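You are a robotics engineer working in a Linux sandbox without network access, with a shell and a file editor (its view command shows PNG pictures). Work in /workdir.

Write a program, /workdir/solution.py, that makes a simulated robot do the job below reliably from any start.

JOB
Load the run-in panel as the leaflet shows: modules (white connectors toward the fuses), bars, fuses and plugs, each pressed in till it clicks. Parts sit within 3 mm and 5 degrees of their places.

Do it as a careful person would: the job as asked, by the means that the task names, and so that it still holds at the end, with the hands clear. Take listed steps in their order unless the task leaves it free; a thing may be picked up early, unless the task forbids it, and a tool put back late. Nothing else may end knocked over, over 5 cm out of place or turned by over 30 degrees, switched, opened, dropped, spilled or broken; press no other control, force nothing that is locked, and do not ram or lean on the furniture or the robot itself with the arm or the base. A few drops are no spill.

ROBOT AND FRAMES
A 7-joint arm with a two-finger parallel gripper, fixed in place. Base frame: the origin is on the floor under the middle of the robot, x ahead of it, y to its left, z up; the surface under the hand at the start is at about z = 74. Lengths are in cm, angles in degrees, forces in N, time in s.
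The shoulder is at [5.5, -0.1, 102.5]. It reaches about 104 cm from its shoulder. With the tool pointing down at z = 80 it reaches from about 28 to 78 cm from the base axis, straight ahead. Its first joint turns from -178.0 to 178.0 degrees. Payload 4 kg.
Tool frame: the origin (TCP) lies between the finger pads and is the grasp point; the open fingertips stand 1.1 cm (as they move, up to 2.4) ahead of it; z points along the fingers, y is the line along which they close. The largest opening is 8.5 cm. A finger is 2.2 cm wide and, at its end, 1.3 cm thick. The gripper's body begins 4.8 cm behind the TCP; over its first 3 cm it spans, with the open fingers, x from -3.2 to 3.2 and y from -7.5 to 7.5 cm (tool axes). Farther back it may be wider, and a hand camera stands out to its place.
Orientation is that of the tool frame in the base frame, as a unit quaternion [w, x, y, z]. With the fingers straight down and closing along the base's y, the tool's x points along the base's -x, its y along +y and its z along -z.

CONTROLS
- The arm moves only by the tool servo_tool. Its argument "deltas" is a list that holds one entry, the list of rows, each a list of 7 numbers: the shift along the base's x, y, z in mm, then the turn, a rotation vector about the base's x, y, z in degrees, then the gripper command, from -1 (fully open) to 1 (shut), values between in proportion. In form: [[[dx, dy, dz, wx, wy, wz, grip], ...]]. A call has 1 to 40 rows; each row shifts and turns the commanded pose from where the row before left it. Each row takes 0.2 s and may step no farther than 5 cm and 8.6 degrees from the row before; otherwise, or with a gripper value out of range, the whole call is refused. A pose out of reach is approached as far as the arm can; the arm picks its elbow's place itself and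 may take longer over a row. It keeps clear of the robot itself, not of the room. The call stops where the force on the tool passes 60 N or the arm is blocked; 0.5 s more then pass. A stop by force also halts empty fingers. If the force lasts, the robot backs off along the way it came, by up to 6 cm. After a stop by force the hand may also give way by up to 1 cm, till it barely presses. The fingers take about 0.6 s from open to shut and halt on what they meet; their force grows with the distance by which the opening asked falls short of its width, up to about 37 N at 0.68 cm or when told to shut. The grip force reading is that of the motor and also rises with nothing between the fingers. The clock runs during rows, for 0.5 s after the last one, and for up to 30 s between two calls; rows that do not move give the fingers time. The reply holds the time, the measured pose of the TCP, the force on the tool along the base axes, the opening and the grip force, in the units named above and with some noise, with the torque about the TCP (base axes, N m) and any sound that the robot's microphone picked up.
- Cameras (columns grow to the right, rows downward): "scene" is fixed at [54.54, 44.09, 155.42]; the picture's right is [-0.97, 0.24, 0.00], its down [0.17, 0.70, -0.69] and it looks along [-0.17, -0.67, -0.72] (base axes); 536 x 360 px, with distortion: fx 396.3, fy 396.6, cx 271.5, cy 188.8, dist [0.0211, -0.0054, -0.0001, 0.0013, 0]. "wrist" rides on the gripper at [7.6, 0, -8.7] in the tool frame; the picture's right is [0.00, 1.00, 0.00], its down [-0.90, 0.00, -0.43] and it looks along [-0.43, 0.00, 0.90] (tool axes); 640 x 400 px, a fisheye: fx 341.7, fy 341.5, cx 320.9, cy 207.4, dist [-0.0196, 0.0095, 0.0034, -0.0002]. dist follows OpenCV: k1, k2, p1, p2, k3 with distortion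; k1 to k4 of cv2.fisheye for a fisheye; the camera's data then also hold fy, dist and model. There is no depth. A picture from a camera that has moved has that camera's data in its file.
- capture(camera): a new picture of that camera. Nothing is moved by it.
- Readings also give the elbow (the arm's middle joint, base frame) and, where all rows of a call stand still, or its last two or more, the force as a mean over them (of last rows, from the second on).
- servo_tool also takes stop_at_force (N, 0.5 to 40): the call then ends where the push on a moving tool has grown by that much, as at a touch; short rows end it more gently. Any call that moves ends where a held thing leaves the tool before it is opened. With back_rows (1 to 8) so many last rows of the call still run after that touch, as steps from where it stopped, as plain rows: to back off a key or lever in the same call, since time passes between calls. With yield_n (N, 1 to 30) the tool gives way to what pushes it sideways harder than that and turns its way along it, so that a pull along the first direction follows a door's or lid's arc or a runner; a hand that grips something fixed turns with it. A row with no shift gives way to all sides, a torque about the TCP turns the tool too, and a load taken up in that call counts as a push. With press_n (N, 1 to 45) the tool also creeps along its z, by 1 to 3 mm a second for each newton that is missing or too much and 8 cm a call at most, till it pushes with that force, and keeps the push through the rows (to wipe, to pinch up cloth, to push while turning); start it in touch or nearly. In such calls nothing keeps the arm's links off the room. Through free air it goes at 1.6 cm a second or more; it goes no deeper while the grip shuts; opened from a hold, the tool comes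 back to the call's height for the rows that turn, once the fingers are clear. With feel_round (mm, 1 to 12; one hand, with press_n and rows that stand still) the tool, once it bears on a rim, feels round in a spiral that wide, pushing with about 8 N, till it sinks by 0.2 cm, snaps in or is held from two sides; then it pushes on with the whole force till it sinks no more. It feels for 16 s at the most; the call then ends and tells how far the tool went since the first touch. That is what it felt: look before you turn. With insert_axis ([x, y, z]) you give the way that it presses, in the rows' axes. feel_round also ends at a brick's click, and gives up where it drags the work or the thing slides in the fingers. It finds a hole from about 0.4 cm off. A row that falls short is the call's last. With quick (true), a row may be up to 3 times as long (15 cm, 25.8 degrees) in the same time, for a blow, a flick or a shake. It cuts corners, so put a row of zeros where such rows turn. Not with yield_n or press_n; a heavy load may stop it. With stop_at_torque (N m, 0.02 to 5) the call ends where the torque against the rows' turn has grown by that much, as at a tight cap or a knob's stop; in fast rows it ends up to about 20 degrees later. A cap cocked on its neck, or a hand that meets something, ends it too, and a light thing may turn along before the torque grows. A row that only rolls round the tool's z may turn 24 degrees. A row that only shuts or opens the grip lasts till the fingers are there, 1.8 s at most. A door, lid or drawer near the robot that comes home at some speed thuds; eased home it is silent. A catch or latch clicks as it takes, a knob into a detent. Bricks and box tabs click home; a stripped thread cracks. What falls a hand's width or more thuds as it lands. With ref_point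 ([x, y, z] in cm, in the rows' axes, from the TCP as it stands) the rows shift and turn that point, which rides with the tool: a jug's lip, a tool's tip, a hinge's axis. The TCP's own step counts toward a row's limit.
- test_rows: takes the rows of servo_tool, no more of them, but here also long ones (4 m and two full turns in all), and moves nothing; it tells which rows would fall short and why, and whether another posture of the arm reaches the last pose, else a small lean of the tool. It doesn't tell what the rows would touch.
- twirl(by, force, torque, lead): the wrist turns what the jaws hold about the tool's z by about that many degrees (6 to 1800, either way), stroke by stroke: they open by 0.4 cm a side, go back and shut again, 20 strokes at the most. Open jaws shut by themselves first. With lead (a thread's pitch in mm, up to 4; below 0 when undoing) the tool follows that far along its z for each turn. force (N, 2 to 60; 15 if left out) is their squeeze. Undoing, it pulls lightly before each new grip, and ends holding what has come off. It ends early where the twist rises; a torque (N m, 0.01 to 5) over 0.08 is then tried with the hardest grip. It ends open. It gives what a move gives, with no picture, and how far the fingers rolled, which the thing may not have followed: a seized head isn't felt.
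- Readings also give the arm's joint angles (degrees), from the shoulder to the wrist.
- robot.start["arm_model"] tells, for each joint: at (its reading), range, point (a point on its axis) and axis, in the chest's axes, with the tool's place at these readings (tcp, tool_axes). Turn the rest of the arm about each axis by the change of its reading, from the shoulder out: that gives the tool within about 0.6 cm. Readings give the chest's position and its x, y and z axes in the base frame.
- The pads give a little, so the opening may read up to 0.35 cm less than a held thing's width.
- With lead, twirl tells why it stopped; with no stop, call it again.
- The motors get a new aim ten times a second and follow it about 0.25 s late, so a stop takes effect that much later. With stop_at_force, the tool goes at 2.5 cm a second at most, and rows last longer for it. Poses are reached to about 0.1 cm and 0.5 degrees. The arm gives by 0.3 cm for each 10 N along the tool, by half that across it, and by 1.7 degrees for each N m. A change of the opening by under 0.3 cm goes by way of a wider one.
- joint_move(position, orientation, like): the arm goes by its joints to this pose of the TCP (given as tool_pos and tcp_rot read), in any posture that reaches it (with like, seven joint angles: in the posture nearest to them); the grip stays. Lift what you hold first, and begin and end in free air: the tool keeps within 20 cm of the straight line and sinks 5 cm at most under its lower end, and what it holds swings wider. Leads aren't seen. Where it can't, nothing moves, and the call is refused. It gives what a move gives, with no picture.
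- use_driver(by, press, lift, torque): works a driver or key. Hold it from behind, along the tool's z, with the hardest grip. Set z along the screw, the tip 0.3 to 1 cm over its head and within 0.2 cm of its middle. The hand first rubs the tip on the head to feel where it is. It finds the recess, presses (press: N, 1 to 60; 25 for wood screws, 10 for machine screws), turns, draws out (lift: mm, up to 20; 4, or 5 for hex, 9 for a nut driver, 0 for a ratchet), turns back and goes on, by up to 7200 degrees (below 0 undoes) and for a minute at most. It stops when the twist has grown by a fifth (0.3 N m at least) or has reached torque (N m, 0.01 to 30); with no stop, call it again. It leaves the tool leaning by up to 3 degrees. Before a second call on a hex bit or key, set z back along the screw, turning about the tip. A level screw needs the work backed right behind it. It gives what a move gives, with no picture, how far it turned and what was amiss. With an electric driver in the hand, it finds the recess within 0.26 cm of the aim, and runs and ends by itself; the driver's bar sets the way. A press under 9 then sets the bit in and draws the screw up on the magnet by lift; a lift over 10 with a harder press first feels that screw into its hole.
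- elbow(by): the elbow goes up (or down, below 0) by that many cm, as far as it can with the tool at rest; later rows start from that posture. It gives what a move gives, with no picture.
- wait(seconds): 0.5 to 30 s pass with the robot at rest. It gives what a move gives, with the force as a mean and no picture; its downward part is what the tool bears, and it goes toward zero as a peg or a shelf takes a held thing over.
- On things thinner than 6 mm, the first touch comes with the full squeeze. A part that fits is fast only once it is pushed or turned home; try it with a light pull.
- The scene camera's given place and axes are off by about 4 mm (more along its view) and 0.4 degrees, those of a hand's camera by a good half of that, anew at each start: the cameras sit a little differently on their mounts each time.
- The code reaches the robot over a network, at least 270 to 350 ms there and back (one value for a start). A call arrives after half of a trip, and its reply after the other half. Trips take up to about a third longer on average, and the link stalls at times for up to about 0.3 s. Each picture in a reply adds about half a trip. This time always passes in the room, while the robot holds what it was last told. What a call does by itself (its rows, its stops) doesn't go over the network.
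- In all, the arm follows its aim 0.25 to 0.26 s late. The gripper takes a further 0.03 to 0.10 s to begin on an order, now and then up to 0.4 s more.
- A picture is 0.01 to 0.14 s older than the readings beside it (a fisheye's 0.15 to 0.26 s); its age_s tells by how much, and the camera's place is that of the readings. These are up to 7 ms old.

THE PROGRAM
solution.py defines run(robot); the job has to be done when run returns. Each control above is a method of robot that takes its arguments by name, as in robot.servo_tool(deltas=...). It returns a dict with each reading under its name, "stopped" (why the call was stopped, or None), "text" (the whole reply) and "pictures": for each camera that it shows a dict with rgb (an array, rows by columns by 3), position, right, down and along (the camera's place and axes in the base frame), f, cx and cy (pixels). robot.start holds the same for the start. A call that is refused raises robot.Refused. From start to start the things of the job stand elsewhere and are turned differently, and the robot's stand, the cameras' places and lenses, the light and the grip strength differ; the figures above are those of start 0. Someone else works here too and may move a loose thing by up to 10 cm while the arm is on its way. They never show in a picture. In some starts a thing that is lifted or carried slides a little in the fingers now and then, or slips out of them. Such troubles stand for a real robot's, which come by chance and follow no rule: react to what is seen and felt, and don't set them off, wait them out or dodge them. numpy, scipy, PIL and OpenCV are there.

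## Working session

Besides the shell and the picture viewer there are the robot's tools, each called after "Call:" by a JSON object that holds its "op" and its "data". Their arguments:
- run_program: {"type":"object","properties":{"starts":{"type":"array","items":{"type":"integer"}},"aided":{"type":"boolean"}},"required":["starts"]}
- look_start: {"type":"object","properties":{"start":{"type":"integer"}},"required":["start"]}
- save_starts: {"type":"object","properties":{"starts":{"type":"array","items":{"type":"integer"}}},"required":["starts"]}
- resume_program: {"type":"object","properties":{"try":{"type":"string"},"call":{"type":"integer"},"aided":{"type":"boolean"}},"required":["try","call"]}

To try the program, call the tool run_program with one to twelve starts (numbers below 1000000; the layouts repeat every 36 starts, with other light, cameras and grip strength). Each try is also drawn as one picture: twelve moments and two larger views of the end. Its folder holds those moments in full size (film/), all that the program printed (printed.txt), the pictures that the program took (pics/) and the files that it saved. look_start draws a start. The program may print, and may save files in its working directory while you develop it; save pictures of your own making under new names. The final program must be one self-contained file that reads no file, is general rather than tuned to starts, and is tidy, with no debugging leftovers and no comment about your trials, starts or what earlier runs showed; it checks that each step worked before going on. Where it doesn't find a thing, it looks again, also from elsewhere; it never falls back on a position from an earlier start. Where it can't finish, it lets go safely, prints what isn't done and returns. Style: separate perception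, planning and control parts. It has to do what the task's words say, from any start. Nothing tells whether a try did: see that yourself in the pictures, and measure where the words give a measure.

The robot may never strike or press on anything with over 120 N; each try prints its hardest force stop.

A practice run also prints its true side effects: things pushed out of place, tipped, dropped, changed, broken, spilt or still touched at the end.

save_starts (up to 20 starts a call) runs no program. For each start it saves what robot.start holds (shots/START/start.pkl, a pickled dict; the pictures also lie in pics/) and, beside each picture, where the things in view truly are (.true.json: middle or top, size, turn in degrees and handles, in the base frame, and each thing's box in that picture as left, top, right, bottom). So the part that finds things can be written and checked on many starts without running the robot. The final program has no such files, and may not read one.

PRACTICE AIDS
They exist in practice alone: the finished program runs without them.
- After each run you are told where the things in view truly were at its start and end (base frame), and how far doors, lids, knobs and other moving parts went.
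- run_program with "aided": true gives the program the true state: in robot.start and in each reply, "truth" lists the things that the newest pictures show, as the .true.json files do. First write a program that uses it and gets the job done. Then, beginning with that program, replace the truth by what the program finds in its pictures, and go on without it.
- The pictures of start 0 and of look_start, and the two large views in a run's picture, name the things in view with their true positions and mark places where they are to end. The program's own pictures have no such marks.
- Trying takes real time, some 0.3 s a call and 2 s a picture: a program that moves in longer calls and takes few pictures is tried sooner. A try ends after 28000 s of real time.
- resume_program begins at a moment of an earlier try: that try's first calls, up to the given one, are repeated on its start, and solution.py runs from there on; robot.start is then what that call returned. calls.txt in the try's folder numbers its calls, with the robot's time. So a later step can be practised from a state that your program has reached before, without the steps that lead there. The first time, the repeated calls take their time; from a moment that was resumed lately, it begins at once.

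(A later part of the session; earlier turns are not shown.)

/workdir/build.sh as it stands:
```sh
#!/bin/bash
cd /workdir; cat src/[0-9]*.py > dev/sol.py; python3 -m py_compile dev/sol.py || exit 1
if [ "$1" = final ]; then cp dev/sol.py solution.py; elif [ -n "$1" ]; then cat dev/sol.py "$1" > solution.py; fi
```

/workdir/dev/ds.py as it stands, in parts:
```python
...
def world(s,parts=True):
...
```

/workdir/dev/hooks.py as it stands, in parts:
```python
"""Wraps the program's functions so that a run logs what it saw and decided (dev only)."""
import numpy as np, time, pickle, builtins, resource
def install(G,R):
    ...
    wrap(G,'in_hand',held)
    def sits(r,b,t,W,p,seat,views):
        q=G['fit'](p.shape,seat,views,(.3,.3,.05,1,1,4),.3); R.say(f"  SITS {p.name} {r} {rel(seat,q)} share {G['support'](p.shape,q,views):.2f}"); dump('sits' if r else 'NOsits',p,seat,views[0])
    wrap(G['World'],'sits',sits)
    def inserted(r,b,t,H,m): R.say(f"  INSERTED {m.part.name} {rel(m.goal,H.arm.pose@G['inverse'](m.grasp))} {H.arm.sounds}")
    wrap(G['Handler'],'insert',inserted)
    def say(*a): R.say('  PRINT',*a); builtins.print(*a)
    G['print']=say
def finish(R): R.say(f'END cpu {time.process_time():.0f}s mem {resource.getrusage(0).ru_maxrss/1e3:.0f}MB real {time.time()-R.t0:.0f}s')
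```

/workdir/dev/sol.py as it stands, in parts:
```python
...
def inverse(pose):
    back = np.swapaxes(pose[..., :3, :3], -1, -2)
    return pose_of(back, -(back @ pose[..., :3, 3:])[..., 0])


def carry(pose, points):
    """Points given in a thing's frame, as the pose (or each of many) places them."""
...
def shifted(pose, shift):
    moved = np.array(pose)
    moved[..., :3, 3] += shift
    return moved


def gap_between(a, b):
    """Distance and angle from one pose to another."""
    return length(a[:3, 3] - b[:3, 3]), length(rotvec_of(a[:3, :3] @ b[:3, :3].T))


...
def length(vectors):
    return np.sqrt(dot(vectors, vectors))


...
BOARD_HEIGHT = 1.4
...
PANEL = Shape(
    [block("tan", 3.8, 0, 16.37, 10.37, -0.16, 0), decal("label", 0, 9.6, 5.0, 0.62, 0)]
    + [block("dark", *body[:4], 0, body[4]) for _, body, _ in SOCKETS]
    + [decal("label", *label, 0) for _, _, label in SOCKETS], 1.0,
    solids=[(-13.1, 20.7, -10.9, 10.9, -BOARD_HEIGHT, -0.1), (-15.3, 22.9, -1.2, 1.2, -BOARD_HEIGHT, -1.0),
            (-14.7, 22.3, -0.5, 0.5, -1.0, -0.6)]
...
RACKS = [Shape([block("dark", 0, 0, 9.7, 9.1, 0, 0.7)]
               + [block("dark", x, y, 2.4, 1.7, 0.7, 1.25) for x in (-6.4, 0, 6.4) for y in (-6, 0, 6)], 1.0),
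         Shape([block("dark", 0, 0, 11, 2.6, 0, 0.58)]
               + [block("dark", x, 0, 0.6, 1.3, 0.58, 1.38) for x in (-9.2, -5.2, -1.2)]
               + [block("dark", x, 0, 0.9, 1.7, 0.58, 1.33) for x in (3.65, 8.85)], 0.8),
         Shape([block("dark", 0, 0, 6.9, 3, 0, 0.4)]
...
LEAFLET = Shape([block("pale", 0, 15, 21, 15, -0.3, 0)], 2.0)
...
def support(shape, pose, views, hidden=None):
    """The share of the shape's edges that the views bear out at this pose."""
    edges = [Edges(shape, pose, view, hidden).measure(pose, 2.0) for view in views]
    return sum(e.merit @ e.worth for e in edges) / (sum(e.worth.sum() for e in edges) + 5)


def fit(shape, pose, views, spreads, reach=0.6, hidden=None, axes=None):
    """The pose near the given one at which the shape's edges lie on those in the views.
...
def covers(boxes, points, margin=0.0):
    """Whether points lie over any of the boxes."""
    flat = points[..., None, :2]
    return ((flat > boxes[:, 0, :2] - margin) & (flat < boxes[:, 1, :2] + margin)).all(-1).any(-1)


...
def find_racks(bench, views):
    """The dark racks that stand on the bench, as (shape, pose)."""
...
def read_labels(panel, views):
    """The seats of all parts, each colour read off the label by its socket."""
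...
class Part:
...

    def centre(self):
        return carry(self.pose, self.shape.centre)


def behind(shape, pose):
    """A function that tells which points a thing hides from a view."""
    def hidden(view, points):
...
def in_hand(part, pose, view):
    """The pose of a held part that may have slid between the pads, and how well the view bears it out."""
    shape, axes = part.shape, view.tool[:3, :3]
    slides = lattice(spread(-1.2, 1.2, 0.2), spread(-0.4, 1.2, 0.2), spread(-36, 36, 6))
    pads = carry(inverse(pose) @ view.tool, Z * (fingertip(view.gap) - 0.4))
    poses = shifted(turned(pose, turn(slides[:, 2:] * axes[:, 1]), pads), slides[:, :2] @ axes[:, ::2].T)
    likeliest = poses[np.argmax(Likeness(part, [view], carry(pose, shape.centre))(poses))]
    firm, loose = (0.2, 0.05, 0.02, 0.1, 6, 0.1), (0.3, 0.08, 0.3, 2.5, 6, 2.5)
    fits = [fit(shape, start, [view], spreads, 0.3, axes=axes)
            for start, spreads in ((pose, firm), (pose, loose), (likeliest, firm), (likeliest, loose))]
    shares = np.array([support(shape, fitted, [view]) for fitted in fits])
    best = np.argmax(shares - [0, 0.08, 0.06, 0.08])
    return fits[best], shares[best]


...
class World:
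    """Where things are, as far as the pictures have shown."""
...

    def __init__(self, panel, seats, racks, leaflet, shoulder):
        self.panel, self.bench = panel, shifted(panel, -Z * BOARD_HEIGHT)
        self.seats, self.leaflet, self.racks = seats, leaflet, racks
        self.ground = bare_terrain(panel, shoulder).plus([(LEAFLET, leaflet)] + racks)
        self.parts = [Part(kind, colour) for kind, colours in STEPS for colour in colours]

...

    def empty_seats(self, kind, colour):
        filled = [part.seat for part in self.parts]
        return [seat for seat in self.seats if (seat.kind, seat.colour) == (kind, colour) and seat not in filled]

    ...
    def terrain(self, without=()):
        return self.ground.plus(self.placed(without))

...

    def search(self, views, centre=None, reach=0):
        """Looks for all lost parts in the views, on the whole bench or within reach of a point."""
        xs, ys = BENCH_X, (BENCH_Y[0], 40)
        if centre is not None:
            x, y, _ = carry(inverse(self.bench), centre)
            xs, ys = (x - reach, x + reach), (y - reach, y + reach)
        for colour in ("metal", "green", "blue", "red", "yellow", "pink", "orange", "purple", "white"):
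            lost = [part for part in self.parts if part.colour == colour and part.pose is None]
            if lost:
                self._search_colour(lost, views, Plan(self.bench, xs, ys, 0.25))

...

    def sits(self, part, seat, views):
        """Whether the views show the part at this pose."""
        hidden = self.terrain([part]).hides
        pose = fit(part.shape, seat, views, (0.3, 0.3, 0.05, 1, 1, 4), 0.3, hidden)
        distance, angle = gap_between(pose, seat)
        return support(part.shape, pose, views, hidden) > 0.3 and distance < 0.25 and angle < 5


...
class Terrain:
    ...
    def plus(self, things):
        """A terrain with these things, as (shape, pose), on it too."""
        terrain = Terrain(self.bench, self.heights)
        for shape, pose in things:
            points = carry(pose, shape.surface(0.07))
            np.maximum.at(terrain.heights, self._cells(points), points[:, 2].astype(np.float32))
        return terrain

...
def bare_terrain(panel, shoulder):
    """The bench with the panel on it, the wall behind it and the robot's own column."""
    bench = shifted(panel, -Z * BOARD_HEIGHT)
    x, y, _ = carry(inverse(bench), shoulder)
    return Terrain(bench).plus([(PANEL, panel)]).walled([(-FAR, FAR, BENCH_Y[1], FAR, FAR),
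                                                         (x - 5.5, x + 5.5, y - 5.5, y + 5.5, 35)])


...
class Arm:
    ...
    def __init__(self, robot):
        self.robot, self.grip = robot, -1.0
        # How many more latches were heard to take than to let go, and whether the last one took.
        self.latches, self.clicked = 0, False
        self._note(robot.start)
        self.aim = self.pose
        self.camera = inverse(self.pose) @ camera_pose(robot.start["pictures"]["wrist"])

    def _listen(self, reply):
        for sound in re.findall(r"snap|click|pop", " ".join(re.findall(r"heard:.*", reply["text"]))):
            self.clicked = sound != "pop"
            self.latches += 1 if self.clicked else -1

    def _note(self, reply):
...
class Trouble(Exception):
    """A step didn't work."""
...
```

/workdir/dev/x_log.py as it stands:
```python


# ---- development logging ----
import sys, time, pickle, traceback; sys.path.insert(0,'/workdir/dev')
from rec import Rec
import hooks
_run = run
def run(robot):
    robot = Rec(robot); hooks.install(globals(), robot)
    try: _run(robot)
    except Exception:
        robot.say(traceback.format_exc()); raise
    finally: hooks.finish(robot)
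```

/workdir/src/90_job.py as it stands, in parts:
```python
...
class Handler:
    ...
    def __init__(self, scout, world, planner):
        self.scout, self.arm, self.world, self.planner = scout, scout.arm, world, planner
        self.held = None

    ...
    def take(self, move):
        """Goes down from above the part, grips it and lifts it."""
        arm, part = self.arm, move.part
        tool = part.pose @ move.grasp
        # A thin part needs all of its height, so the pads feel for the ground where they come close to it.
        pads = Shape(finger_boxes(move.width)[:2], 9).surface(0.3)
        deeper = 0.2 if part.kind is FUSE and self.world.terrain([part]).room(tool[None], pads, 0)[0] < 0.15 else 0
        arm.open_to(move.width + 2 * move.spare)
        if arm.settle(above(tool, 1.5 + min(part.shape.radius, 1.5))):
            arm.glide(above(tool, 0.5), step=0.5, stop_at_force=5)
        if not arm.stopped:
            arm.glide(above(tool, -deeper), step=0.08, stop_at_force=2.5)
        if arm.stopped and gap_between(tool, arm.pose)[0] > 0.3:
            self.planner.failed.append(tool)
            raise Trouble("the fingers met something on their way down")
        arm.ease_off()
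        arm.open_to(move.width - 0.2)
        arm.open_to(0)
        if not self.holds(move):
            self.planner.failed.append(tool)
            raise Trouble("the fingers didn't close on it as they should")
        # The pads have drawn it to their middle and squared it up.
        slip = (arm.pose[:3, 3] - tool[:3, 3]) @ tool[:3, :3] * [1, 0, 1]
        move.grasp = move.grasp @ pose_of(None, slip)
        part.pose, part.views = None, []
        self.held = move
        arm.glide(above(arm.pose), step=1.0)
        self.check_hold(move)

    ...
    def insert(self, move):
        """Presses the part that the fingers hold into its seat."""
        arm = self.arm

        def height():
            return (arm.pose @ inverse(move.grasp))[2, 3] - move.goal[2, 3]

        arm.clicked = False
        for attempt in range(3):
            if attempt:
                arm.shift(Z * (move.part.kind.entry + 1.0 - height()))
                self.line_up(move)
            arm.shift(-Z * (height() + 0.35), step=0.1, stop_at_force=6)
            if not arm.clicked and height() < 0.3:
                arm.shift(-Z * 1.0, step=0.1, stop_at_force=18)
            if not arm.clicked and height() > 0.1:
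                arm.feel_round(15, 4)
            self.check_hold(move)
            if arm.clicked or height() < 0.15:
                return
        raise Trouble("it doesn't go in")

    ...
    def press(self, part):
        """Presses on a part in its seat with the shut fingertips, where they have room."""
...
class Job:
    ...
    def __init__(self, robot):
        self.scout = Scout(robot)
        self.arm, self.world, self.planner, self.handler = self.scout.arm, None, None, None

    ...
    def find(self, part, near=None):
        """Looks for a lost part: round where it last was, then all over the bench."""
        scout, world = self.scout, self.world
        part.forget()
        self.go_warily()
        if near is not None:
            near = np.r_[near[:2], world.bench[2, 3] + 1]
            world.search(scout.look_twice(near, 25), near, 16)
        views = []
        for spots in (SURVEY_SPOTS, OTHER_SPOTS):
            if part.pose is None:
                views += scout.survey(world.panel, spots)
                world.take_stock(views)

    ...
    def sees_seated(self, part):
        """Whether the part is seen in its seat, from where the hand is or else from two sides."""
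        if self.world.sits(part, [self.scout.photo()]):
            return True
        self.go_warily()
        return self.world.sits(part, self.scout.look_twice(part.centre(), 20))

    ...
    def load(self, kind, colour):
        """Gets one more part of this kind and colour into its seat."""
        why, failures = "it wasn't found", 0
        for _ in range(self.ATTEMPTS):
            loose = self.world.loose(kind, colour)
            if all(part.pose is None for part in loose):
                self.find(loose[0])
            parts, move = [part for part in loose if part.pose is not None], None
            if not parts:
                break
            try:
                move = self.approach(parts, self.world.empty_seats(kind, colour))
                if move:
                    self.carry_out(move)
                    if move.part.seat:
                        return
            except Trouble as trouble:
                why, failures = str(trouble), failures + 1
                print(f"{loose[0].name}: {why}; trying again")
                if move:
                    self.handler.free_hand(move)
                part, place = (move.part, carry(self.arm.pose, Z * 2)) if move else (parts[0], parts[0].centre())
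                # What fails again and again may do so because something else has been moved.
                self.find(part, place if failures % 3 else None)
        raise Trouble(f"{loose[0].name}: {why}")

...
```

```bash
cd /workdir && python3 - <<'EOF'
import re
def sub(path, a, b):
    s=open(path).read(); assert s.count(a)==1,(path,a,s.count(a)); open(path,'w').write(s.replace(a,b))
sub('src/90_job.py','''        arm = self.arm
        others = sorted((other for other in self.world.parts if other.seat), key=lambda other: length(other.centre() - part.centre()))
        if not self.sees_seated(part):
            raise Trouble("it doesn't sit in its place")
        before = arm.latches
        if arm.latches <= len(others):
            self.handler.press(part)
        if arm.latches == len(others) and not arm.clicked and arm.latches == before and not arm.popped:
            raise Trouble("it didn't click")
        for other in others[:4]:
            if arm.latches <= len(others):
                self.handler.press(other)
        arm.latches, arm.popped = len(others) + 1, False
''','''        arm, others = self.arm, [other for other in self.world.parts if other.seat]
        if not self.sees_seated(part):
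            raise Trouble("it doesn't sit in its place")
        if arm.latches <= len(others) or not arm.clicked:
            self.handler.press(part)
        if not arm.clicked:
            raise Trouble("it didn't click")
        for other in sorted(others, key=lambda other: length(other.centre() - part.centre()))[:4]:
            if arm.latches <= len(others):
                self.handler.press(other)
        arm.latches = len(others) + 1
''')
sub('src/90_job.py','''            parts, move = [part for part in loose if part.pose is not None], None
''','''            parts, move = self.world.in_turn(loose), None
''')
sub('src/80_arm.py','''        # How many more latches were heard to take than to let go, and whether the last one took.
''','''        # How many more latches were heard to take than to let go, and whether one took lately.
''')
sub('src/80_arm.py','''            self.clicked = sound != "pop"
            self.latches += 1 if self.clicked else -1
''','''            self.clicked |= sound != "pop"
            self.latches += -1 if sound == "pop" else 1
''')
sub('src/60_parts.py','''    def centre(self):
        return carry(self.pose, self.shape.centre)
''','''    def centre(self):
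        return carry(self.pose, self.shape.centre)

    def forget(self):
        self.pose, self.views = None, []
''')
sub('src/90_job.py','''        part.pose, part.views = None, []
        self.held = move''','''        part.forget()
        self.held = move''')
sub('src/60_parts.py','''(0.2, 0.05, 0.02, 0.1, 6, 0.1), (0.3''','''(0.2, 0.05, 0.02, 0.1, 4, 0.1), (0.3''')
sub('src/60_parts.py','''[0, 0.08, 0.06, 0.08]''','''[0, 0.1, 0.09, 0.11]''')
sub('src/65_world.py','''    def __init__(self, panel, seats, racks, leaflet, shoulder):
        self.panel, self.bench = panel, shifted(panel, -Z * BOARD_HEIGHT)
        self.seats, self.leaflet, self.racks = seats, leaflet, racks
        self.ground = bare_terrain(panel, shoulder).plus([(LEAFLET, leaflet)] + racks)
''','''    def __init__(self, panel, seats, leaflet, shoulder):
        self.panel, self.bench = panel, shifted(panel, -Z * BOARD_HEIGHT)
        self.seats, self.leaflet, self.shoulder = seats, leaflet, shoulder
        self.racks, self.ground = [], None
''')
sub('src/65_world.py','''    def empty_seats(self''','''    def in_turn(self, parts):
        """Those of the parts that may go next: the ones on the panel, which are in the way, or else all that aren't lost."""
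        known = [part for part in parts if part.pose is not None]
        return [part for part in known if covers(PANEL.boxes, carry(inverse(self.panel), part.centre()))] or known

    def empty_seats(self''')
sub('src/65_world.py','''    def search(self, views''','''    def take_stock(self, views):
        """Finds the racks and all loose parts anew."""
        self.racks = find_racks(self.bench, views)
        self.ground = bare_terrain(self.panel, self.shoulder).plus([(LEAFLET, self.leaflet)] + self.racks)
        for part in self.parts:
            if not part.seat:
                part.forget()
        self.search(views)

    def search(self, views''')
sub('src/65_world.py','''    def sits(self, part, seat, views):
        """Whether the views show the part at this pose."""
        hidden = self.terrain([part]).hides
        pose = fit(part.shape, seat, views, (0.3, 0.3, 0.05, 1, 1, 4), 0.3, hidden)
        distance, angle = gap_between(pose, seat)
        return support(part.shape, pose, views, hidden) > 0.3 and distance < 0.25 and angle < 5
''','''    def sits(self, part, views):
        """Whether the views show a part where it was put."""
        if not views:
            return False
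        hidden = self.terrain([part]).hides
        pose = fit(part.shape, part.pose, views, (0.3, 0.3, 0.05, 1, 1, 4), 0.3, hidden)
        distance, angle = gap_between(pose, part.pose)
        return support(part.shape, pose, views, hidden) > 0.22 and distance < 0.35 and angle < 5
''')
sub('dev/hooks.py','''    def sits(r,b,t,W,p,seat,views):
        q=''','''    def sits(r,b,t,W,p,views):
        seat=p.pose; q=''')
sub('dev/hooks.py','''{H.arm.sounds}''','''{H.arm.clicked} {H.arm.latches}''')
sub('dev/hooks.py','''    def say(*a): R.say('  PRINT',*a); builtins.print(*a)
''','''    def say(*a):
        R.say('  PRINT',*a); builtins.print(*a); e=sys.exc_info()[1]
        if e is not None and not isinstance(e,G['Trouble']): R.say(traceback.format_exc())
''')
sub('dev/hooks.py','import numpy as np, time,','import sys, traceback, numpy as np, time,')
EOF
grep -n "World(" dev/*.py | cut -c1-200; ./build.sh dev/x_log.py && python3 -m pyflakes dev/sol.py 2>&1 | head
```

```text
dev/ds.py:31:    W=World(P,read_labels(P,vs[:4]),[(RACKS[i],p) for i,p in R],L,K.shoulder)
dev/evs.py:15:    W=World(e['panel'],[],[(RACKS[i],q) for i,q in e['racks']],e['leaflet'],K.shoulder)
dev/sol.py:1929:        self.world = World(panel, read_labels(panel, views[:4]), find_racks(bench, views),
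python3.13: No module named pyflakes
```

```bash
cd /workdir && python3 - <<'EOF'
def sub(path, a, b):
    s=open(path).read(); assert s.count(a)==1,(path,a,s.count(a)); open(path,'w').write(s.replace(a,b))
sub('dev/ds.py',"W=World(P,read_labels(P,vs[:4]),[(RACKS[i],p) for i,p in R],L,K.shoulder)","W=World(P,read_labels(P,vs[:4]),L,K.shoulder); W.racks=[(RACKS[i],p) for i,p in R]; W.ground=bare_terrain(P,K.shoulder).plus([(LEAFLET,L)]+W.racks)")
sub('dev/evs.py',"W=World(e['panel'],[],[(RACKS[i],q) for i,q in e['racks']],e['leaflet'],K.shoulder)","W=World(e['panel'],[],e['leaflet'],K.shoulder); W.racks=[(RACKS[i],q) for i,q in e['racks']]; W.ground=bare_terrain(W.panel,K.shoulder).plus([(LEAFLET,W.leaflet)]+W.racks)")
EOF
./build.sh dev/x_log.py; cp -r src snap/src_04; cat dev/show.py; cat dev/evs.py
```

```text
"""show.py run:n[,n..] ... : overlays of the events nearest before call n; prints truth comparison"""
from evs import *
ims=[]
for a in sys.argv[1:]:
    r,ns=a.split(':'); run=glob.glob(f'runs/{r.split("_")[0]}_start{r.split("_")[1]}')[0]; ev=[e for e in events(run) if e['tag']!='world' and e['n']]; _,vs=all_views(run)
    for n in map(int,ns.split(',')):
        e=[e for e in ev if e['n']<=n][-1]; v=vs[e['n']]; v.remount(e['mount']); p=Part(KINDS[e['kind']],e['colour']); p.pose=e['pose']
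        size=float(os.environ.get('SIZE',28 if p.kind is BAR else 5 if p.kind is FUSE else 9))
        try: d,dy,dt,t=compare(p,v.truth); o=f'd {d.round(2)} yaw {dy:.1f} tilt {dt:.1f} (true tilt {t["tilt"]})'
        except Exception as x: o=''
        print(r,e['n'],e['tag'],p.name,'up',p.pose[2,:3].round(2),o)
        ims.append(label(draw(v,[(p.shape,p.pose)],size=size,n=300),f'{r} #{e["n"]} {e["tag"]}'))
        if os.environ.get('RAW'): ims.append(draw(v,[],p.centre(),size=size,n=300))
tile(ims,6,'v/a.png')
from ds import *
def events(run): return list(records(run+'/ev.pkl'))
def all_views(run,mount=None):
    vs={}; n=-1
    for name,k,r in records(run+'/rec.pkl'):
        n+=1
        if isinstance(r,str): continue
        if name=='start': start=r; cam=inverse(pose_r(r))@camera_pose(r['pictures']['wrist'])
        if 'tool_pos' in r: last=r
        if name=='capture' and k['camera']=='wrist': vs[n]=View(r['pictures']['wrist'],camera_pose(r['pictures']['wrist'])@inverse(cam),last['finger_gap'],mount); vs[n].truth=r.get('truth')
    return start,vs
KINDS={k.name:k for k in (MODULE,BAR,FUSE,PLUG)}
def world_at(run,n):
    start=next(records(run+'/rec.pkl'))[2]; e=[e for e in events(run) if e['tag']=='world' and e['n']<=n][-1]; K=Kinematics(start)
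    W=World(e['panel'],[],e['leaflet'],K.shoulder); W.racks=[(RACKS[i],q) for i,q in e['racks']]; W.ground=bare_terrain(W.panel,K.shoulder).plus([(LEAFLET,W.leaflet)]+W.racks)
    for p,q in zip(W.parts,e['poses']): p.pose=q
    return start,W,K,e
def calls(run): return list(records(run+'/rec.pkl'))
```

Call:
{"op": "run_program", "data": {"starts": [28,29,30,31,32,33,34,35,7], "aided": true}}

```text
start 28: the program ran to its end; ended at 2353 s after 1031 calls; force stops 0; side effects: none; picture: runs/013_start28/film.png
truly, at the start (base frame, cm): plug-in module middle [50.7, -3.0, 74.8], turned 49.0 degrees; plug-in module middle [58.0, -34.0, 74.8], turned -130.0 degrees; plug-in module middle [76.2, -14.5, 74.8], turned 17.0 degrees; plug-in module middle [67.9, 5.0, 74.8], turned 162.0 degrees; plug-in module middle [63.5, -30.3, 74.8], turned 134.0 degrees; plug-in module middle [53.0, -40.1, 74.8], turned -84.0 degrees; plug-in module middle [58.7, 10.4, 74.8], turned -33.0 degrees; plug-in module middle [31.7, -13.1, 74.8], turned -141.0 degrees; plug-in module middle [44.8, -48.3, 74.8], turned 65.0 degrees; hold-down bar middle [16.4, -32.5, 75.0], turned 60.0 degrees; hold-down bar middle [4.9, -63.4, 76.0], turned -139.0 degrees; hold-down bar middle [7.7, -81.4, 75.0], turned -158.0 degrees; fuse middle [34.3, -55.0, 74.3], turned -98.0 degrees; fuse middle [39.8, -57.8, 74.3], turned 138.0 degrees; fuse middle [40.2, -64.7, 74.3], turned 102.0 degrees; supply link middle [2.4, -48.1, 75.5], turned -165.0 degrees
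truly, at the end (base frame, cm): plug-in module middle [38.7, -30.6, 76.5], turned -135.0 degrees; plug-in module middle [34.4, -34.9, 76.5], turned -135.0 degrees; plug-in module middle [47.8, -30.8, 76.5], turned -135.0 degrees; plug-in module middle [38.5, -21.5, 76.5], turned -135.0 degrees; plug-in module middle [29.7, -30.3, 76.5], turned -135.0 degrees; plug-in module middle [43.4, -35.2, 76.5], turned -135.0 degrees; plug-in module middle [43.1, -26.2, 76.5], turned -135.0 degrees; plug-in module middle [34.1, -25.9, 76.5], turned -135.0 degrees; plug-in module middle [39.0, -39.6, 76.5], turned -135.0 degrees; hold-down bar middle [38.7, -30.6, 78.4], turned -135.0 degrees; hold-down bar middle [43.4, -35.2, 78.4], turned 45.0 degrees; hold-down bar middle [34.1, -25.9, 78.4], turned 45.0 degrees; fuse middle [33.5, -45.2, 76.5], turned 45.0 degrees; fuse middle [28.7, -40.5, 76.5], turned 45.0 degrees; fuse middle [24.1, -35.9, 76.5], turned 45.0 degrees; supply link middle [2.4, -48.1, 75.5], turned -165.0 degrees
white plug: it didn't click; trying again
white plug: it didn't click; trying again
white plug: it didn't click; trying again
white plug: it didn't click; trying again
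white plug: it didn't click; trying again
white plug: it didn't click; trying again
white plug: it didn't click; trying again
white plug: it didn't click; trying again
white plug: it didn't click; trying again
white plug: it didn't click; trying again
white plug: it has slid too far in the fingers; trying again
white plug: it doesn't go in; trying again
white plug: it didn't click; trying again
white plug: it has slid too far in the fingers; trying again
Stopped: white plug: it has slid too far in the fingers
Not done: white plug, yellow plug

start 29: the program ran to its end; ended at 358 s after 135 calls; force stops 0; side effects: none; picture: runs/013_start29/film.png
truly, at the start (base frame, cm): plug-in module middle [74.0, -1.3, 74.8], turned -21.0 degrees; plug-in module middle [58.4, -36.1, 74.8], turned 34.0 degrees; plug-in module middle [59.6, -27.8, 74.8], turned -57.0 degrees; plug-in module middle [43.2, -3.4, 74.8], turned 142.0 degrees; plug-in module middle [37.9, -13.8, 75.4], turned 147.0 degrees; plug-in module middle [50.1, -21.5, 75.5], turned 47.0 degrees; plug-in module middle [51.3, 0.5, 74.8], turned -164.0 degrees; plug-in module middle [71.0, -20.1, 74.8], turned -48.0 degrees; plug-in module middle [78.2, -13.3, 74.8], turned -117.0 degrees; hold-down bar middle [2.1, -47.6, 75.7], turned 72.0 degrees; hold-down bar middle [9.3, -54.7, 76.2], turned -136.0 degrees; hold-down bar middle [12.6, -58.2, 76.2], turned -136.0 degrees; fuse middle [27.9, -71.9, 74.3], turned -161.0 degrees; fuse middle [7.9, -77.3, 74.3], turned 123.0 degrees; fuse middle [41.6, -51.3, 74.3], turned -130.0 degrees; supply link middle [15.1, -32.5, 75.5], turned 173.0 degrees
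truly, at the end (base frame, cm): plug-in module middle [74.0, -1.3, 74.8], turned -21.0 degrees; plug-in module middle [58.4, -36.1, 74.8], turned 34.0 degrees; plug-in module middle [59.6, -27.8, 74.8], turned -57.0 degrees; plug-in module middle [43.2, -3.4, 74.8], turned 142.0 degrees; plug-in module middle [37.9, -13.8, 75.4], turned 147.0 degrees; plug-in module middle [50.1, -21.5, 75.5], turned 47.0 degrees; plug-in module middle [51.3, 0.5, 74.8], turned -164.0 degrees; plug-in module middle [71.0, -20.1, 74.8], turned -48.0 degrees; plug-in module middle [78.2, -13.3, 74.8], turned -117.0 degrees; hold-down bar middle [2.1, -47.6, 75.7], turned 72.0 degrees; hold-down bar middle [9.3, -54.7, 76.2], turned -136.0 degrees; hold-down bar middle [12.6, -58.2, 76.2], turned -136.0 degrees; fuse middle [27.9, -71.9, 74.3], turned -161.0 degrees; fuse middle [7.9, -77.3, 74.3], turned 123.0 degrees; fuse middle [41.6, -51.3, 74.3], turned -130.0 degrees; supply link middle [15.1, -32.5, 75.5], turned 173.0 degrees
Stopped: green module: it wasn't found
Not done: green module, green module, green module, blue module, blue module, blue module, red module, red module, red module, bar, bar, bar, pink fuse, orange fuse, purple fuse, white plug, yellow plug

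start 30: the program ran to its end; ended at 1367 s after 601 calls; force stops 1, the hardest at 60 N; side effects: none; picture: runs/013_start30/film.png
truly, at the start (base frame, cm): plug-in module middle [76.5, -25.7, 74.8], turned -119.0 degrees; plug-in module middle [59.7, -1.4, 75.7], turned 48.0 degrees; plug-in module middle [42.3, -5.7, 74.8], turned 165.0 degrees; plug-in module middle [50.2, 3.1, 74.8], turned 56.0 degrees; plug-in module middle [64.1, -32.6, 74.8], turned -38.0 degrees; plug-in module middle [77.2, -8.5, 75.3], turned -21.0 degrees; plug-in module middle [58.0, -36.4, 74.8], turned 166.0 degrees; plug-in module middle [67.2, 3.6, 75.3], turned 140.0 degrees; plug-in module middle [69.5, 12.1, 74.8], turned 162.0 degrees; hold-down bar middle [8.7, -54.1, 76.1], turned -156.0 degrees; hold-down bar middle [15.6, -31.9, 75.0], turned -152.0 degrees; hold-down bar middle [13.4, -70.1, 76.0], turned -151.0 degrees; fuse middle [45.7, -40.0, 74.8], turned 107.0 degrees; fuse middle [52.1, -48.3, 74.3], turned -138.0 degrees; fuse middle [-3.3, -49.7, 74.3], turned -75.0 degrees; supply link middle [33.3, -60.6, 75.5], turned -92.0 degrees
truly, at the end (base frame, cm): plug-in module middle [37.9, -31.4, 76.5], turned -135.0 degrees; plug-in module middle [42.3, -27.0, 76.5], turned -135.0 degrees; plug-in module middle [51.3, -27.3, 76.5], turned -135.0 degrees; plug-in module middle [42.0, -18.0, 76.5], turned -135.0 degrees; plug-in module middle [47.0, -31.7, 76.5], turned -135.0 degrees; plug-in module middle [33.2, -26.7, 76.5], turned -135.0 degrees; plug-in module middle [42.6, -36.1, 76.5], turned -135.0 degrees; plug-in module middle [37.6, -22.3, 76.5], turned -135.0 degrees; plug-in module middle [46.7, -22.6, 76.5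], turned -135.0 degrees; hold-down bar middle [47.0, -31.7, 78.4], turned 45.0 degrees; hold-down bar middle [42.3, -27.0, 78.4], turned -135.0 degrees; hold-down bar middle [37.6, -22.3, 78.4], turned -135.0 degrees; fuse middle [37.0, -41.7, 76.5], turned 45.0 degrees; fuse middle [32.3, -37.0, 76.5], turned 45.0 degrees; fuse middle [27.7, -32.3, 76.5], turned 45.0 degrees; supply link middle [32.0, -42.4, 77.0], turned -135.0 degrees
yellow plug: it didn't click; trying again
The panel is loaded.

start 31: the program ran to its end; ended at 1138 s after 471 calls; force stops 0; side effects: none; picture: runs/013_start31/film.png
truly, at the start (base frame, cm): plug-in module middle [53.9, 6.9, 74.8], turned -92.0 degrees; plug-in module middle [75.3, -14.4, 74.8], turned 68.0 degrees; plug-in module middle [57.5, -31.4, 74.8], turned 78.0 degrees; plug-in module middle [81.6, 4.7, 75.0], turned 7.0 degrees; plug-in module middle [55.7, -1.7, 75.3], turned -178.0 degrees; plug-in module middle [71.2, -21.8, 74.8], turned -83.0 degrees; plug-in module middle [39.5, -12.0, 74.8], turned -132.0 degrees; plug-in module middle [78.0, -4.7, 75.2], turned 163.0 degrees; plug-in module middle [62.3, 14.9, 74.8], turned 24.0 degrees; hold-down bar middle [18.1, -29.1, 75.0], turned -120.0 degrees; hold-down bar middle [26.0, -51.8, 76.2], turned -116.0 degrees; hold-down bar middle [30.1, -67.9, 75.5], turned 60.0 degrees; fuse middle [22.5, -35.3, 74.3], turned -173.0 degrees; fuse middle [34.5, -38.7, 74.3], turned 76.0 degrees; fuse middle [14.4, -42.1, 74.3], turned -163.0 degrees; supply link middle [52.4, -38.7, 75.5], turned -69.0 degrees
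truly, at the end (base frame, cm): plug-in module middle [58.4, -20.2, 76.5], turned -135.0 degrees; plug-in module middle [49.4, -19.9, 76.5], turned -135.0 degrees; plug-in module middle [45.0, -24.3, 76.5], turned -135.0 degrees; plug-in module middle [40.3, -19.7, 76.5], turned -135.0 degrees; plug-in module middle [49.1, -10.9, 76.5], turned -135.0 degrees; plug-in module middle [54.0, -24.6, 76.5], turned -135.0 degrees; plug-in module middle [44.7, -15.3, 76.5], turned -135.0 degrees; plug-in module middle [49.6, -29.0, 76.5], turned -135.0 degrees; plug-in module middle [53.7, -15.6, 76.5], turned -135.0 degrees; hold-down bar middle [49.4, -19.9, 78.4], turned -135.0 degrees; hold-down bar middle [54.0, -24.6, 78.4], turned 45.0 degrees; hold-down bar middle [44.7, -15.3, 78.4], turned 45.0 degrees; fuse middle [44.1, -34.6, 76.5], turned 45.0 degrees; fuse middle [39.4, -29.9, 76.5], turned 45.0 degrees; fuse middle [34.7, -25.3, 76.5], turned 45.0 degrees; supply link middle [39.1, -35.4, 77.1], turned 45.0 degrees
The panel is loaded.

start 32: the program ran to its end; ended at 1117 s after 502 calls; force stops 0; side effects: none; picture: runs/013_start32/film.png
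truly, at the start (base frame, cm): plug-in module middle [77.0, 10.3, 74.8], turned -60.0 degrees; plug-in module middle [83.2, -4.3, 75.1], turned -60.0 degrees; plug-in module middle [60.0, -20.0, 75.9], turned 53.0 degrees; plug-in module middle [49.3, -9.7, 75.2], turned -148.0 degrees; plug-in module middle [60.2, -34.5, 75.3], turned -39.0 degrees; plug-in module middle [80.6, -24.4, 74.8], turned -12.0 degrees; plug-in module middle [67.4, 2.2, 75.2], turned -26.0 degrees; plug-in module middle [68.1, -30.7, 74.8], turned 69.0 degrees; plug-in module middle [41.1, -14.5, 74.8], turned -64.0 degrees; hold-down bar middle [17.5, -49.3, 76.2], turned -135.0 degrees; hold-down bar middle [28.3, -45.8, 76.3], turned -139.0 degrees; hold-down bar middle [25.1, -63.8, 75.6], turned -40.0 degrees; fuse middle [57.2, -42.3, 74.3], turned -132.0 degrees; fuse middle [20.5, -35.0, 74.3], turned 105.0 degrees; fuse middle [30.0, -75.3, 74.3], turned 111.0 degrees; supply link middle [16.7, -69.3, 75.5], turned -86.0 degrees
truly, at the end (base frame, cm): plug-in module middle [45.0, -31.4, 76.5], turned -135.0 degrees; plug-in module middle [58.4, -27.3, 76.5], turned -135.0 degrees; plug-in module middle [49.4, -27.0, 76.5], turned -135.0 degrees; plug-in module middle [40.3, -26.7, 76.5], turned -135.0 degrees; plug-in module middle [49.1, -18.0, 76.5], turned -135.0 degrees; plug-in module middle [54.0, -31.7, 76.5], turned -135.0 degrees; plug-in module middle [53.7, -22.6, 76.5], turned -134.0 degrees; plug-in module middle [49.6, -36.1, 76.5], turned -135.0 degrees; plug-in module middle [44.7, -22.3, 76.5], turned -135.0 degrees; hold-down bar middle [54.0, -31.7, 78.4], turned -135.0 degrees; hold-down bar middle [49.4, -27.0, 78.4], turned -135.0 degrees; hold-down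 bar middle [44.7, -22.3, 78.4], turned -135.0 degrees; fuse middle [44.1, -41.7, 76.5], turned 45.0 degrees; fuse middle [39.4, -37.0, 76.5], turned 45.0 degrees; fuse middle [34.7, -32.3, 76.5], turned 45.0 degrees; supply link middle [39.0, -42.4, 77.1], turned 45.0 degrees
The panel is loaded.

start 33: the program ran to its end; ended at 1376 s after 604 calls; force stops 0; side effects: none; picture: runs/013_start33/film.png
truly, at the start (base frame, cm): plug-in module middle [77.2, 3.0, 74.8], turned 27.0 degrees; plug-in module middle [62.9, -22.9, 75.0], turned -147.0 degrees; plug-in module middle [50.7, -3.9, 74.8], turned 133.0 degrees; plug-in module middle [84.4, -26.6, 74.8], turned -135.0 degrees; plug-in module middle [66.6, 7.6, 74.8], turned -65.0 degrees; plug-in module middle [53.2, -14.5, 74.8], turned -136.0 degrees; plug-in module middle [42.9, -11.1, 74.8], turned -105.0 degrees; plug-in module middle [82.6, -0.5, 74.8], turned -44.0 degrees; plug-in module middle [31.0, -28.7, 75.4], turned 73.0 degrees; hold-down bar middle [11.7, -44.1, 75.0], turned 32.0 degrees; hold-down bar middle [24.2, -79.2, 75.0], turned 29.0 degrees; hold-down bar middle [13.9, -61.4, 76.2], turned -135.0 degrees; fuse middle [49.2, -54.7, 74.3], turned 20.0 degrees; fuse middle [32.1, -51.4, 74.3], turned 93.0 degrees; fuse middle [23.4, -31.7, 74.3], turned 40.0 degrees; supply link middle [26.6, -56.9, 75.5], turned 82.0 degrees
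truly, at the end (base frame, cm): plug-in module middle [45.8, -30.6, 76.5], turned -135.0 degrees; plug-in module middle [54.9, -30.8, 76.5], turned -135.0 degrees; plug-in module middle [41.4, -34.9, 76.5], turned -135.0 degrees; plug-in module middle [45.5, -21.5, 76.5], turned -135.0 degrees; plug-in module middle [36.8, -30.3, 76.5], turned -135.0 degrees; plug-in module middle [50.5, -35.2, 76.5], turned -135.0 degrees; plug-in module middle [46.1, -39.6, 76.5], turned -135.0 degrees; plug-in module middle [50.2, -26.2, 76.5], turned -135.0 degrees; plug-in module middle [41.1, -25.9, 76.5], turned -135.0 degrees; hold-down bar middle [50.5, -35.2, 78.4], turned 45.0 degrees; hold-down bar middle [41.1, -25.9, 78.4], turned -135.0 degrees; hold-down bar middle [45.8, -30.6, 78.4], turned 45.0 degrees; fuse middle [40.5, -45.2, 76.5], turned 45.0 degrees; fuse middle [35.9, -40.6, 76.5], turned 45.0 degrees; fuse middle [31.2, -35.9, 76.5], turned 45.0 degrees; supply link middle [35.6, -45.9, 77.0], turned -135.0 degrees
green module: it isn't held as it should be; trying again
pink fuse: it slipped out of the fingers; trying again
The panel is loaded.

start 34: the program ran to its end; ended at 967 s after 447 calls; force stops 0; side effects: none; picture: runs/013_start34/film.png
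truly, at the start (base frame, cm): plug-in module middle [51.4, -16.9, 75.3], turned -163.0 degrees; plug-in module middle [42.6, 2.7, 74.8], turned -61.0 degrees; plug-in module middle [43.0, -47.1, 74.8], turned -27.0 degrees; plug-in module middle [59.7, -26.1, 74.8], turned -75.0 degrees; plug-in module middle [67.2, -19.4, 74.8], turned 165.0 degrees; plug-in module middle [31.0, -9.3, 74.8], turned -98.0 degrees; plug-in module middle [73.9, 0.3, 74.8], turned -54.0 degrees; plug-in module middle [55.4, -33.8, 74.8], turned -27.0 degrees; plug-in module middle [77.6, -12.0, 74.8], turned 110.0 degrees; hold-down bar middle [8.9, -35.3, 75.9], turned -153.0 degrees; hold-down bar middle [12.0, -75.9, 75.0], turned 129.0 degrees; hold-down bar middle [8.9, -54.3, 75.5], turned 135.0 degrees; fuse middle [31.6, -55.1, 74.3], turned -180.0 degrees; fuse middle [47.6, -36.2, 74.3], turned -49.0 degrees; fuse middle [-1.3, -51.9, 74.4], turned -56.0 degrees; supply link middle [38.5, -51.9, 75.5], turned 179.0 degrees
truly, at the end (base frame, cm): plug-in module middle [35.2, -27.0, 76.5], turned -135.0 degrees; plug-in module middle [30.8, -31.4, 76.5], turned -135.0 degrees; plug-in module middle [44.3, -27.3, 76.5], turned -135.0 degrees; plug-in module middle [39.9, -31.7, 76.5], turned -135.0 degrees; plug-in module middle [34.9, -18.0, 76.5], turned -135.0 degrees; plug-in module middle [26.2, -26.7, 76.5], turned -135.0 degrees; plug-in module middle [35.5, -36.1, 76.5], turned -135.0 degrees; plug-in module middle [39.6, -22.6, 76.5], turned -135.0 degrees; plug-in module middle [30.5, -22.4, 76.5], turned -135.0 degrees; hold-down bar middle [35.2, -27.0, 78.4], turned 45.0 degrees; hold-down bar middle [30.5, -22.4, 78.4], turned 45.0 degrees; hold-down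 bar middle [39.9, -31.7, 78.4], turned 45.0 degrees; fuse middle [29.9, -41.6, 76.5], turned 45.0 degrees; fuse middle [25.3, -37.0, 76.5], turned 45.0 degrees; fuse middle [20.6, -32.3, 76.5], turned 45.0 degrees; supply link middle [25.0, -42.2, 77.1], turned 45.0 degrees
The panel is loaded.

start 35: the program ran to its end; ended at 1222 s after 513 calls; force stops 0; side effects: none; picture: runs/013_start35/film.png
truly, at the start (base frame, cm): plug-in module middle [32.6, 34.7, 75.6], turned -127.0 degrees; plug-in module middle [23.8, 27.1, 74.8], turned 168.0 degrees; plug-in module middle [61.9, 34.3, 74.8], turned -30.0 degrees; plug-in module middle [56.3, 21.2, 74.8], turned 40.0 degrees; plug-in module middle [29.5, 49.7, 74.8], turned -2.0 degrees; plug-in module middle [49.8, 28.2, 75.4], turned 4.0 degrees; plug-in module middle [44.5, 20.7, 75.3], turned 132.0 degrees; plug-in module middle [52.4, 8.0, 75.1], turned -124.0 degrees; plug-in module middle [26.9, 19.8, 75.2], turned 64.0 degrees; hold-down bar middle [35.1, -38.4, 76.2], turned -83.0 degrees; hold-down bar middle [58.0, -37.8, 75.0], turned -81.0 degrees; hold-down bar middle [44.2, -22.6, 75.8], turned 80.0 degrees; fuse middle [57.1, -15.7, 74.3], turned -160.0 degrees; fuse middle [22.9, -13.3, 74.3], turned -138.0 degrees; fuse middle [23.5, -5.1, 74.3], turned 138.0 degrees; supply link middle [49.4, -18.4, 75.6], turned -1.0 degrees
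truly, at the end (base frame, cm): plug-in module middle [39.0, -0.4, 76.5], turned -90.0 degrees; plug-in module middle [39.0, 5.8, 76.5], turned -90.0 degrees; plug-in module middle [45.6, 12.0, 76.5], turned -90.0 degrees; plug-in module middle [45.6, 5.8, 76.5], turned -90.0 degrees; plug-in module middle [32.4, 12.0, 76.5], turned -90.0 degrees; plug-in module middle [32.4, -0.4, 76.5], turned -90.0 degrees; plug-in module middle [45.6, -0.4, 76.5], turned -90.0 degrees; plug-in module middle [39.0, 12.0, 76.5], turned -90.0 degrees; plug-in module middle [32.4, 5.8, 76.5], turned -90.0 degrees; hold-down bar middle [39.0, 5.8, 78.4], turned -90.0 degrees; hold-down bar middle [45.6, 5.8, 78.4], turned -90.0 degrees; hold-down bar middle [32.4, 5.8, 78.4], turned -90.0 degrees; fuse middle [45.7, -8.3, 76.5], turned 90.0 degrees; fuse middle [39.0, -8.3, 76.5], turned 90.0 degrees; fuse middle [32.4, -8.3, 76.5], turned 90.0 degrees; supply link middle [42.6, -12.3, 77.0], turned 89.0 degrees
The panel is loaded.

start 7: the program ran to its end; ended at 2134 s after 944 calls; force stops 0; side effects: none; picture: runs/013_start7/film.png
truly, at the start (base frame, cm): plug-in module middle [76.8, -30.7, 74.8], turned 29.0 degrees; plug-in module middle [78.4, -38.2, 74.8], turned 140.0 degrees; plug-in module middle [57.1, -36.9, 75.4], turned -67.0 degrees; plug-in module middle [49.4, -10.6, 74.8], turned 132.0 degrees; plug-in module middle [53.0, -17.5, 75.3], turned 126.0 degrees; plug-in module middle [73.5, 1.7, 74.8], turned 32.0 degrees; plug-in module middle [63.9, -24.2, 75.2], turned -136.0 degrees; plug-in module middle [42.9, -12.9, 74.8], turned -84.0 degrees; plug-in module middle [85.8, -15.7, 74.8], turned -100.0 degrees; hold-down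 bar middle [16.5, -40.5, 75.0], turned -109.0 degrees; hold-down bar middle [41.5, -55.7, 75.0], turned 48.0 degrees; hold-down bar middle [13.7, -75.2, 75.0], turned -61.0 degrees; fuse middle [60.8, -41.1, 74.3], turned 106.0 degrees; fuse middle [31.9, -47.0, 74.8], turned 78.0 degrees; fuse middle [-2.6, -54.0, 74.3], turned 159.0 degrees; supply link middle [31.1, -53.8, 75.5], turned -28.0 degrees
truly, at the end (base frame, cm): plug-in module middle [45.8, -30.6, 76.5], turned -135.0 degrees; plug-in module middle [41.4, -34.9, 76.5], turned -135.0 degrees; plug-in module middle [54.9, -30.8, 76.5], turned -135.0 degrees; plug-in module middle [45.5, -21.5, 76.5], turned -135.0 degrees; plug-in module middle [36.8, -30.3, 76.5], turned -135.0 degrees; plug-in module middle [50.5, -35.2, 76.5], turned -135.0 degrees; plug-in module middle [46.1, -39.6, 76.5], turned -135.0 degrees; plug-in module middle [50.2, -26.2, 76.5], turned -135.0 degrees; plug-in module middle [41.1, -25.9, 76.5], turned -135.0 degrees; hold-down bar middle [45.8, -30.6, 78.4], turned 45.0 degrees; hold-down bar middle [50.5, -35.2, 78.4], turned 45.0 degrees; hold-down bar middle [41.1, -25.9, 78.4], turned -135.0 degrees; fuse middle [40.5, -45.2, 76.5], turned 45.0 degrees; fuse middle [35.8, -40.5, 76.5], turned 45.0 degrees; fuse middle [31.2, -35.9, 76.5], turned 45.0 degrees; supply link middle [31.1, -53.8, 75.5], turned -28.0 degrees
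white plug: it didn't click; trying again
white plug: it didn't click; trying again
white plug: it didn't click; trying again
white plug: it didn't click; trying again
white plug: it didn't click; trying again
white plug: it didn't click; trying again
Stopped: white plug: it didn't click
Not done: white plug, yellow plug
```

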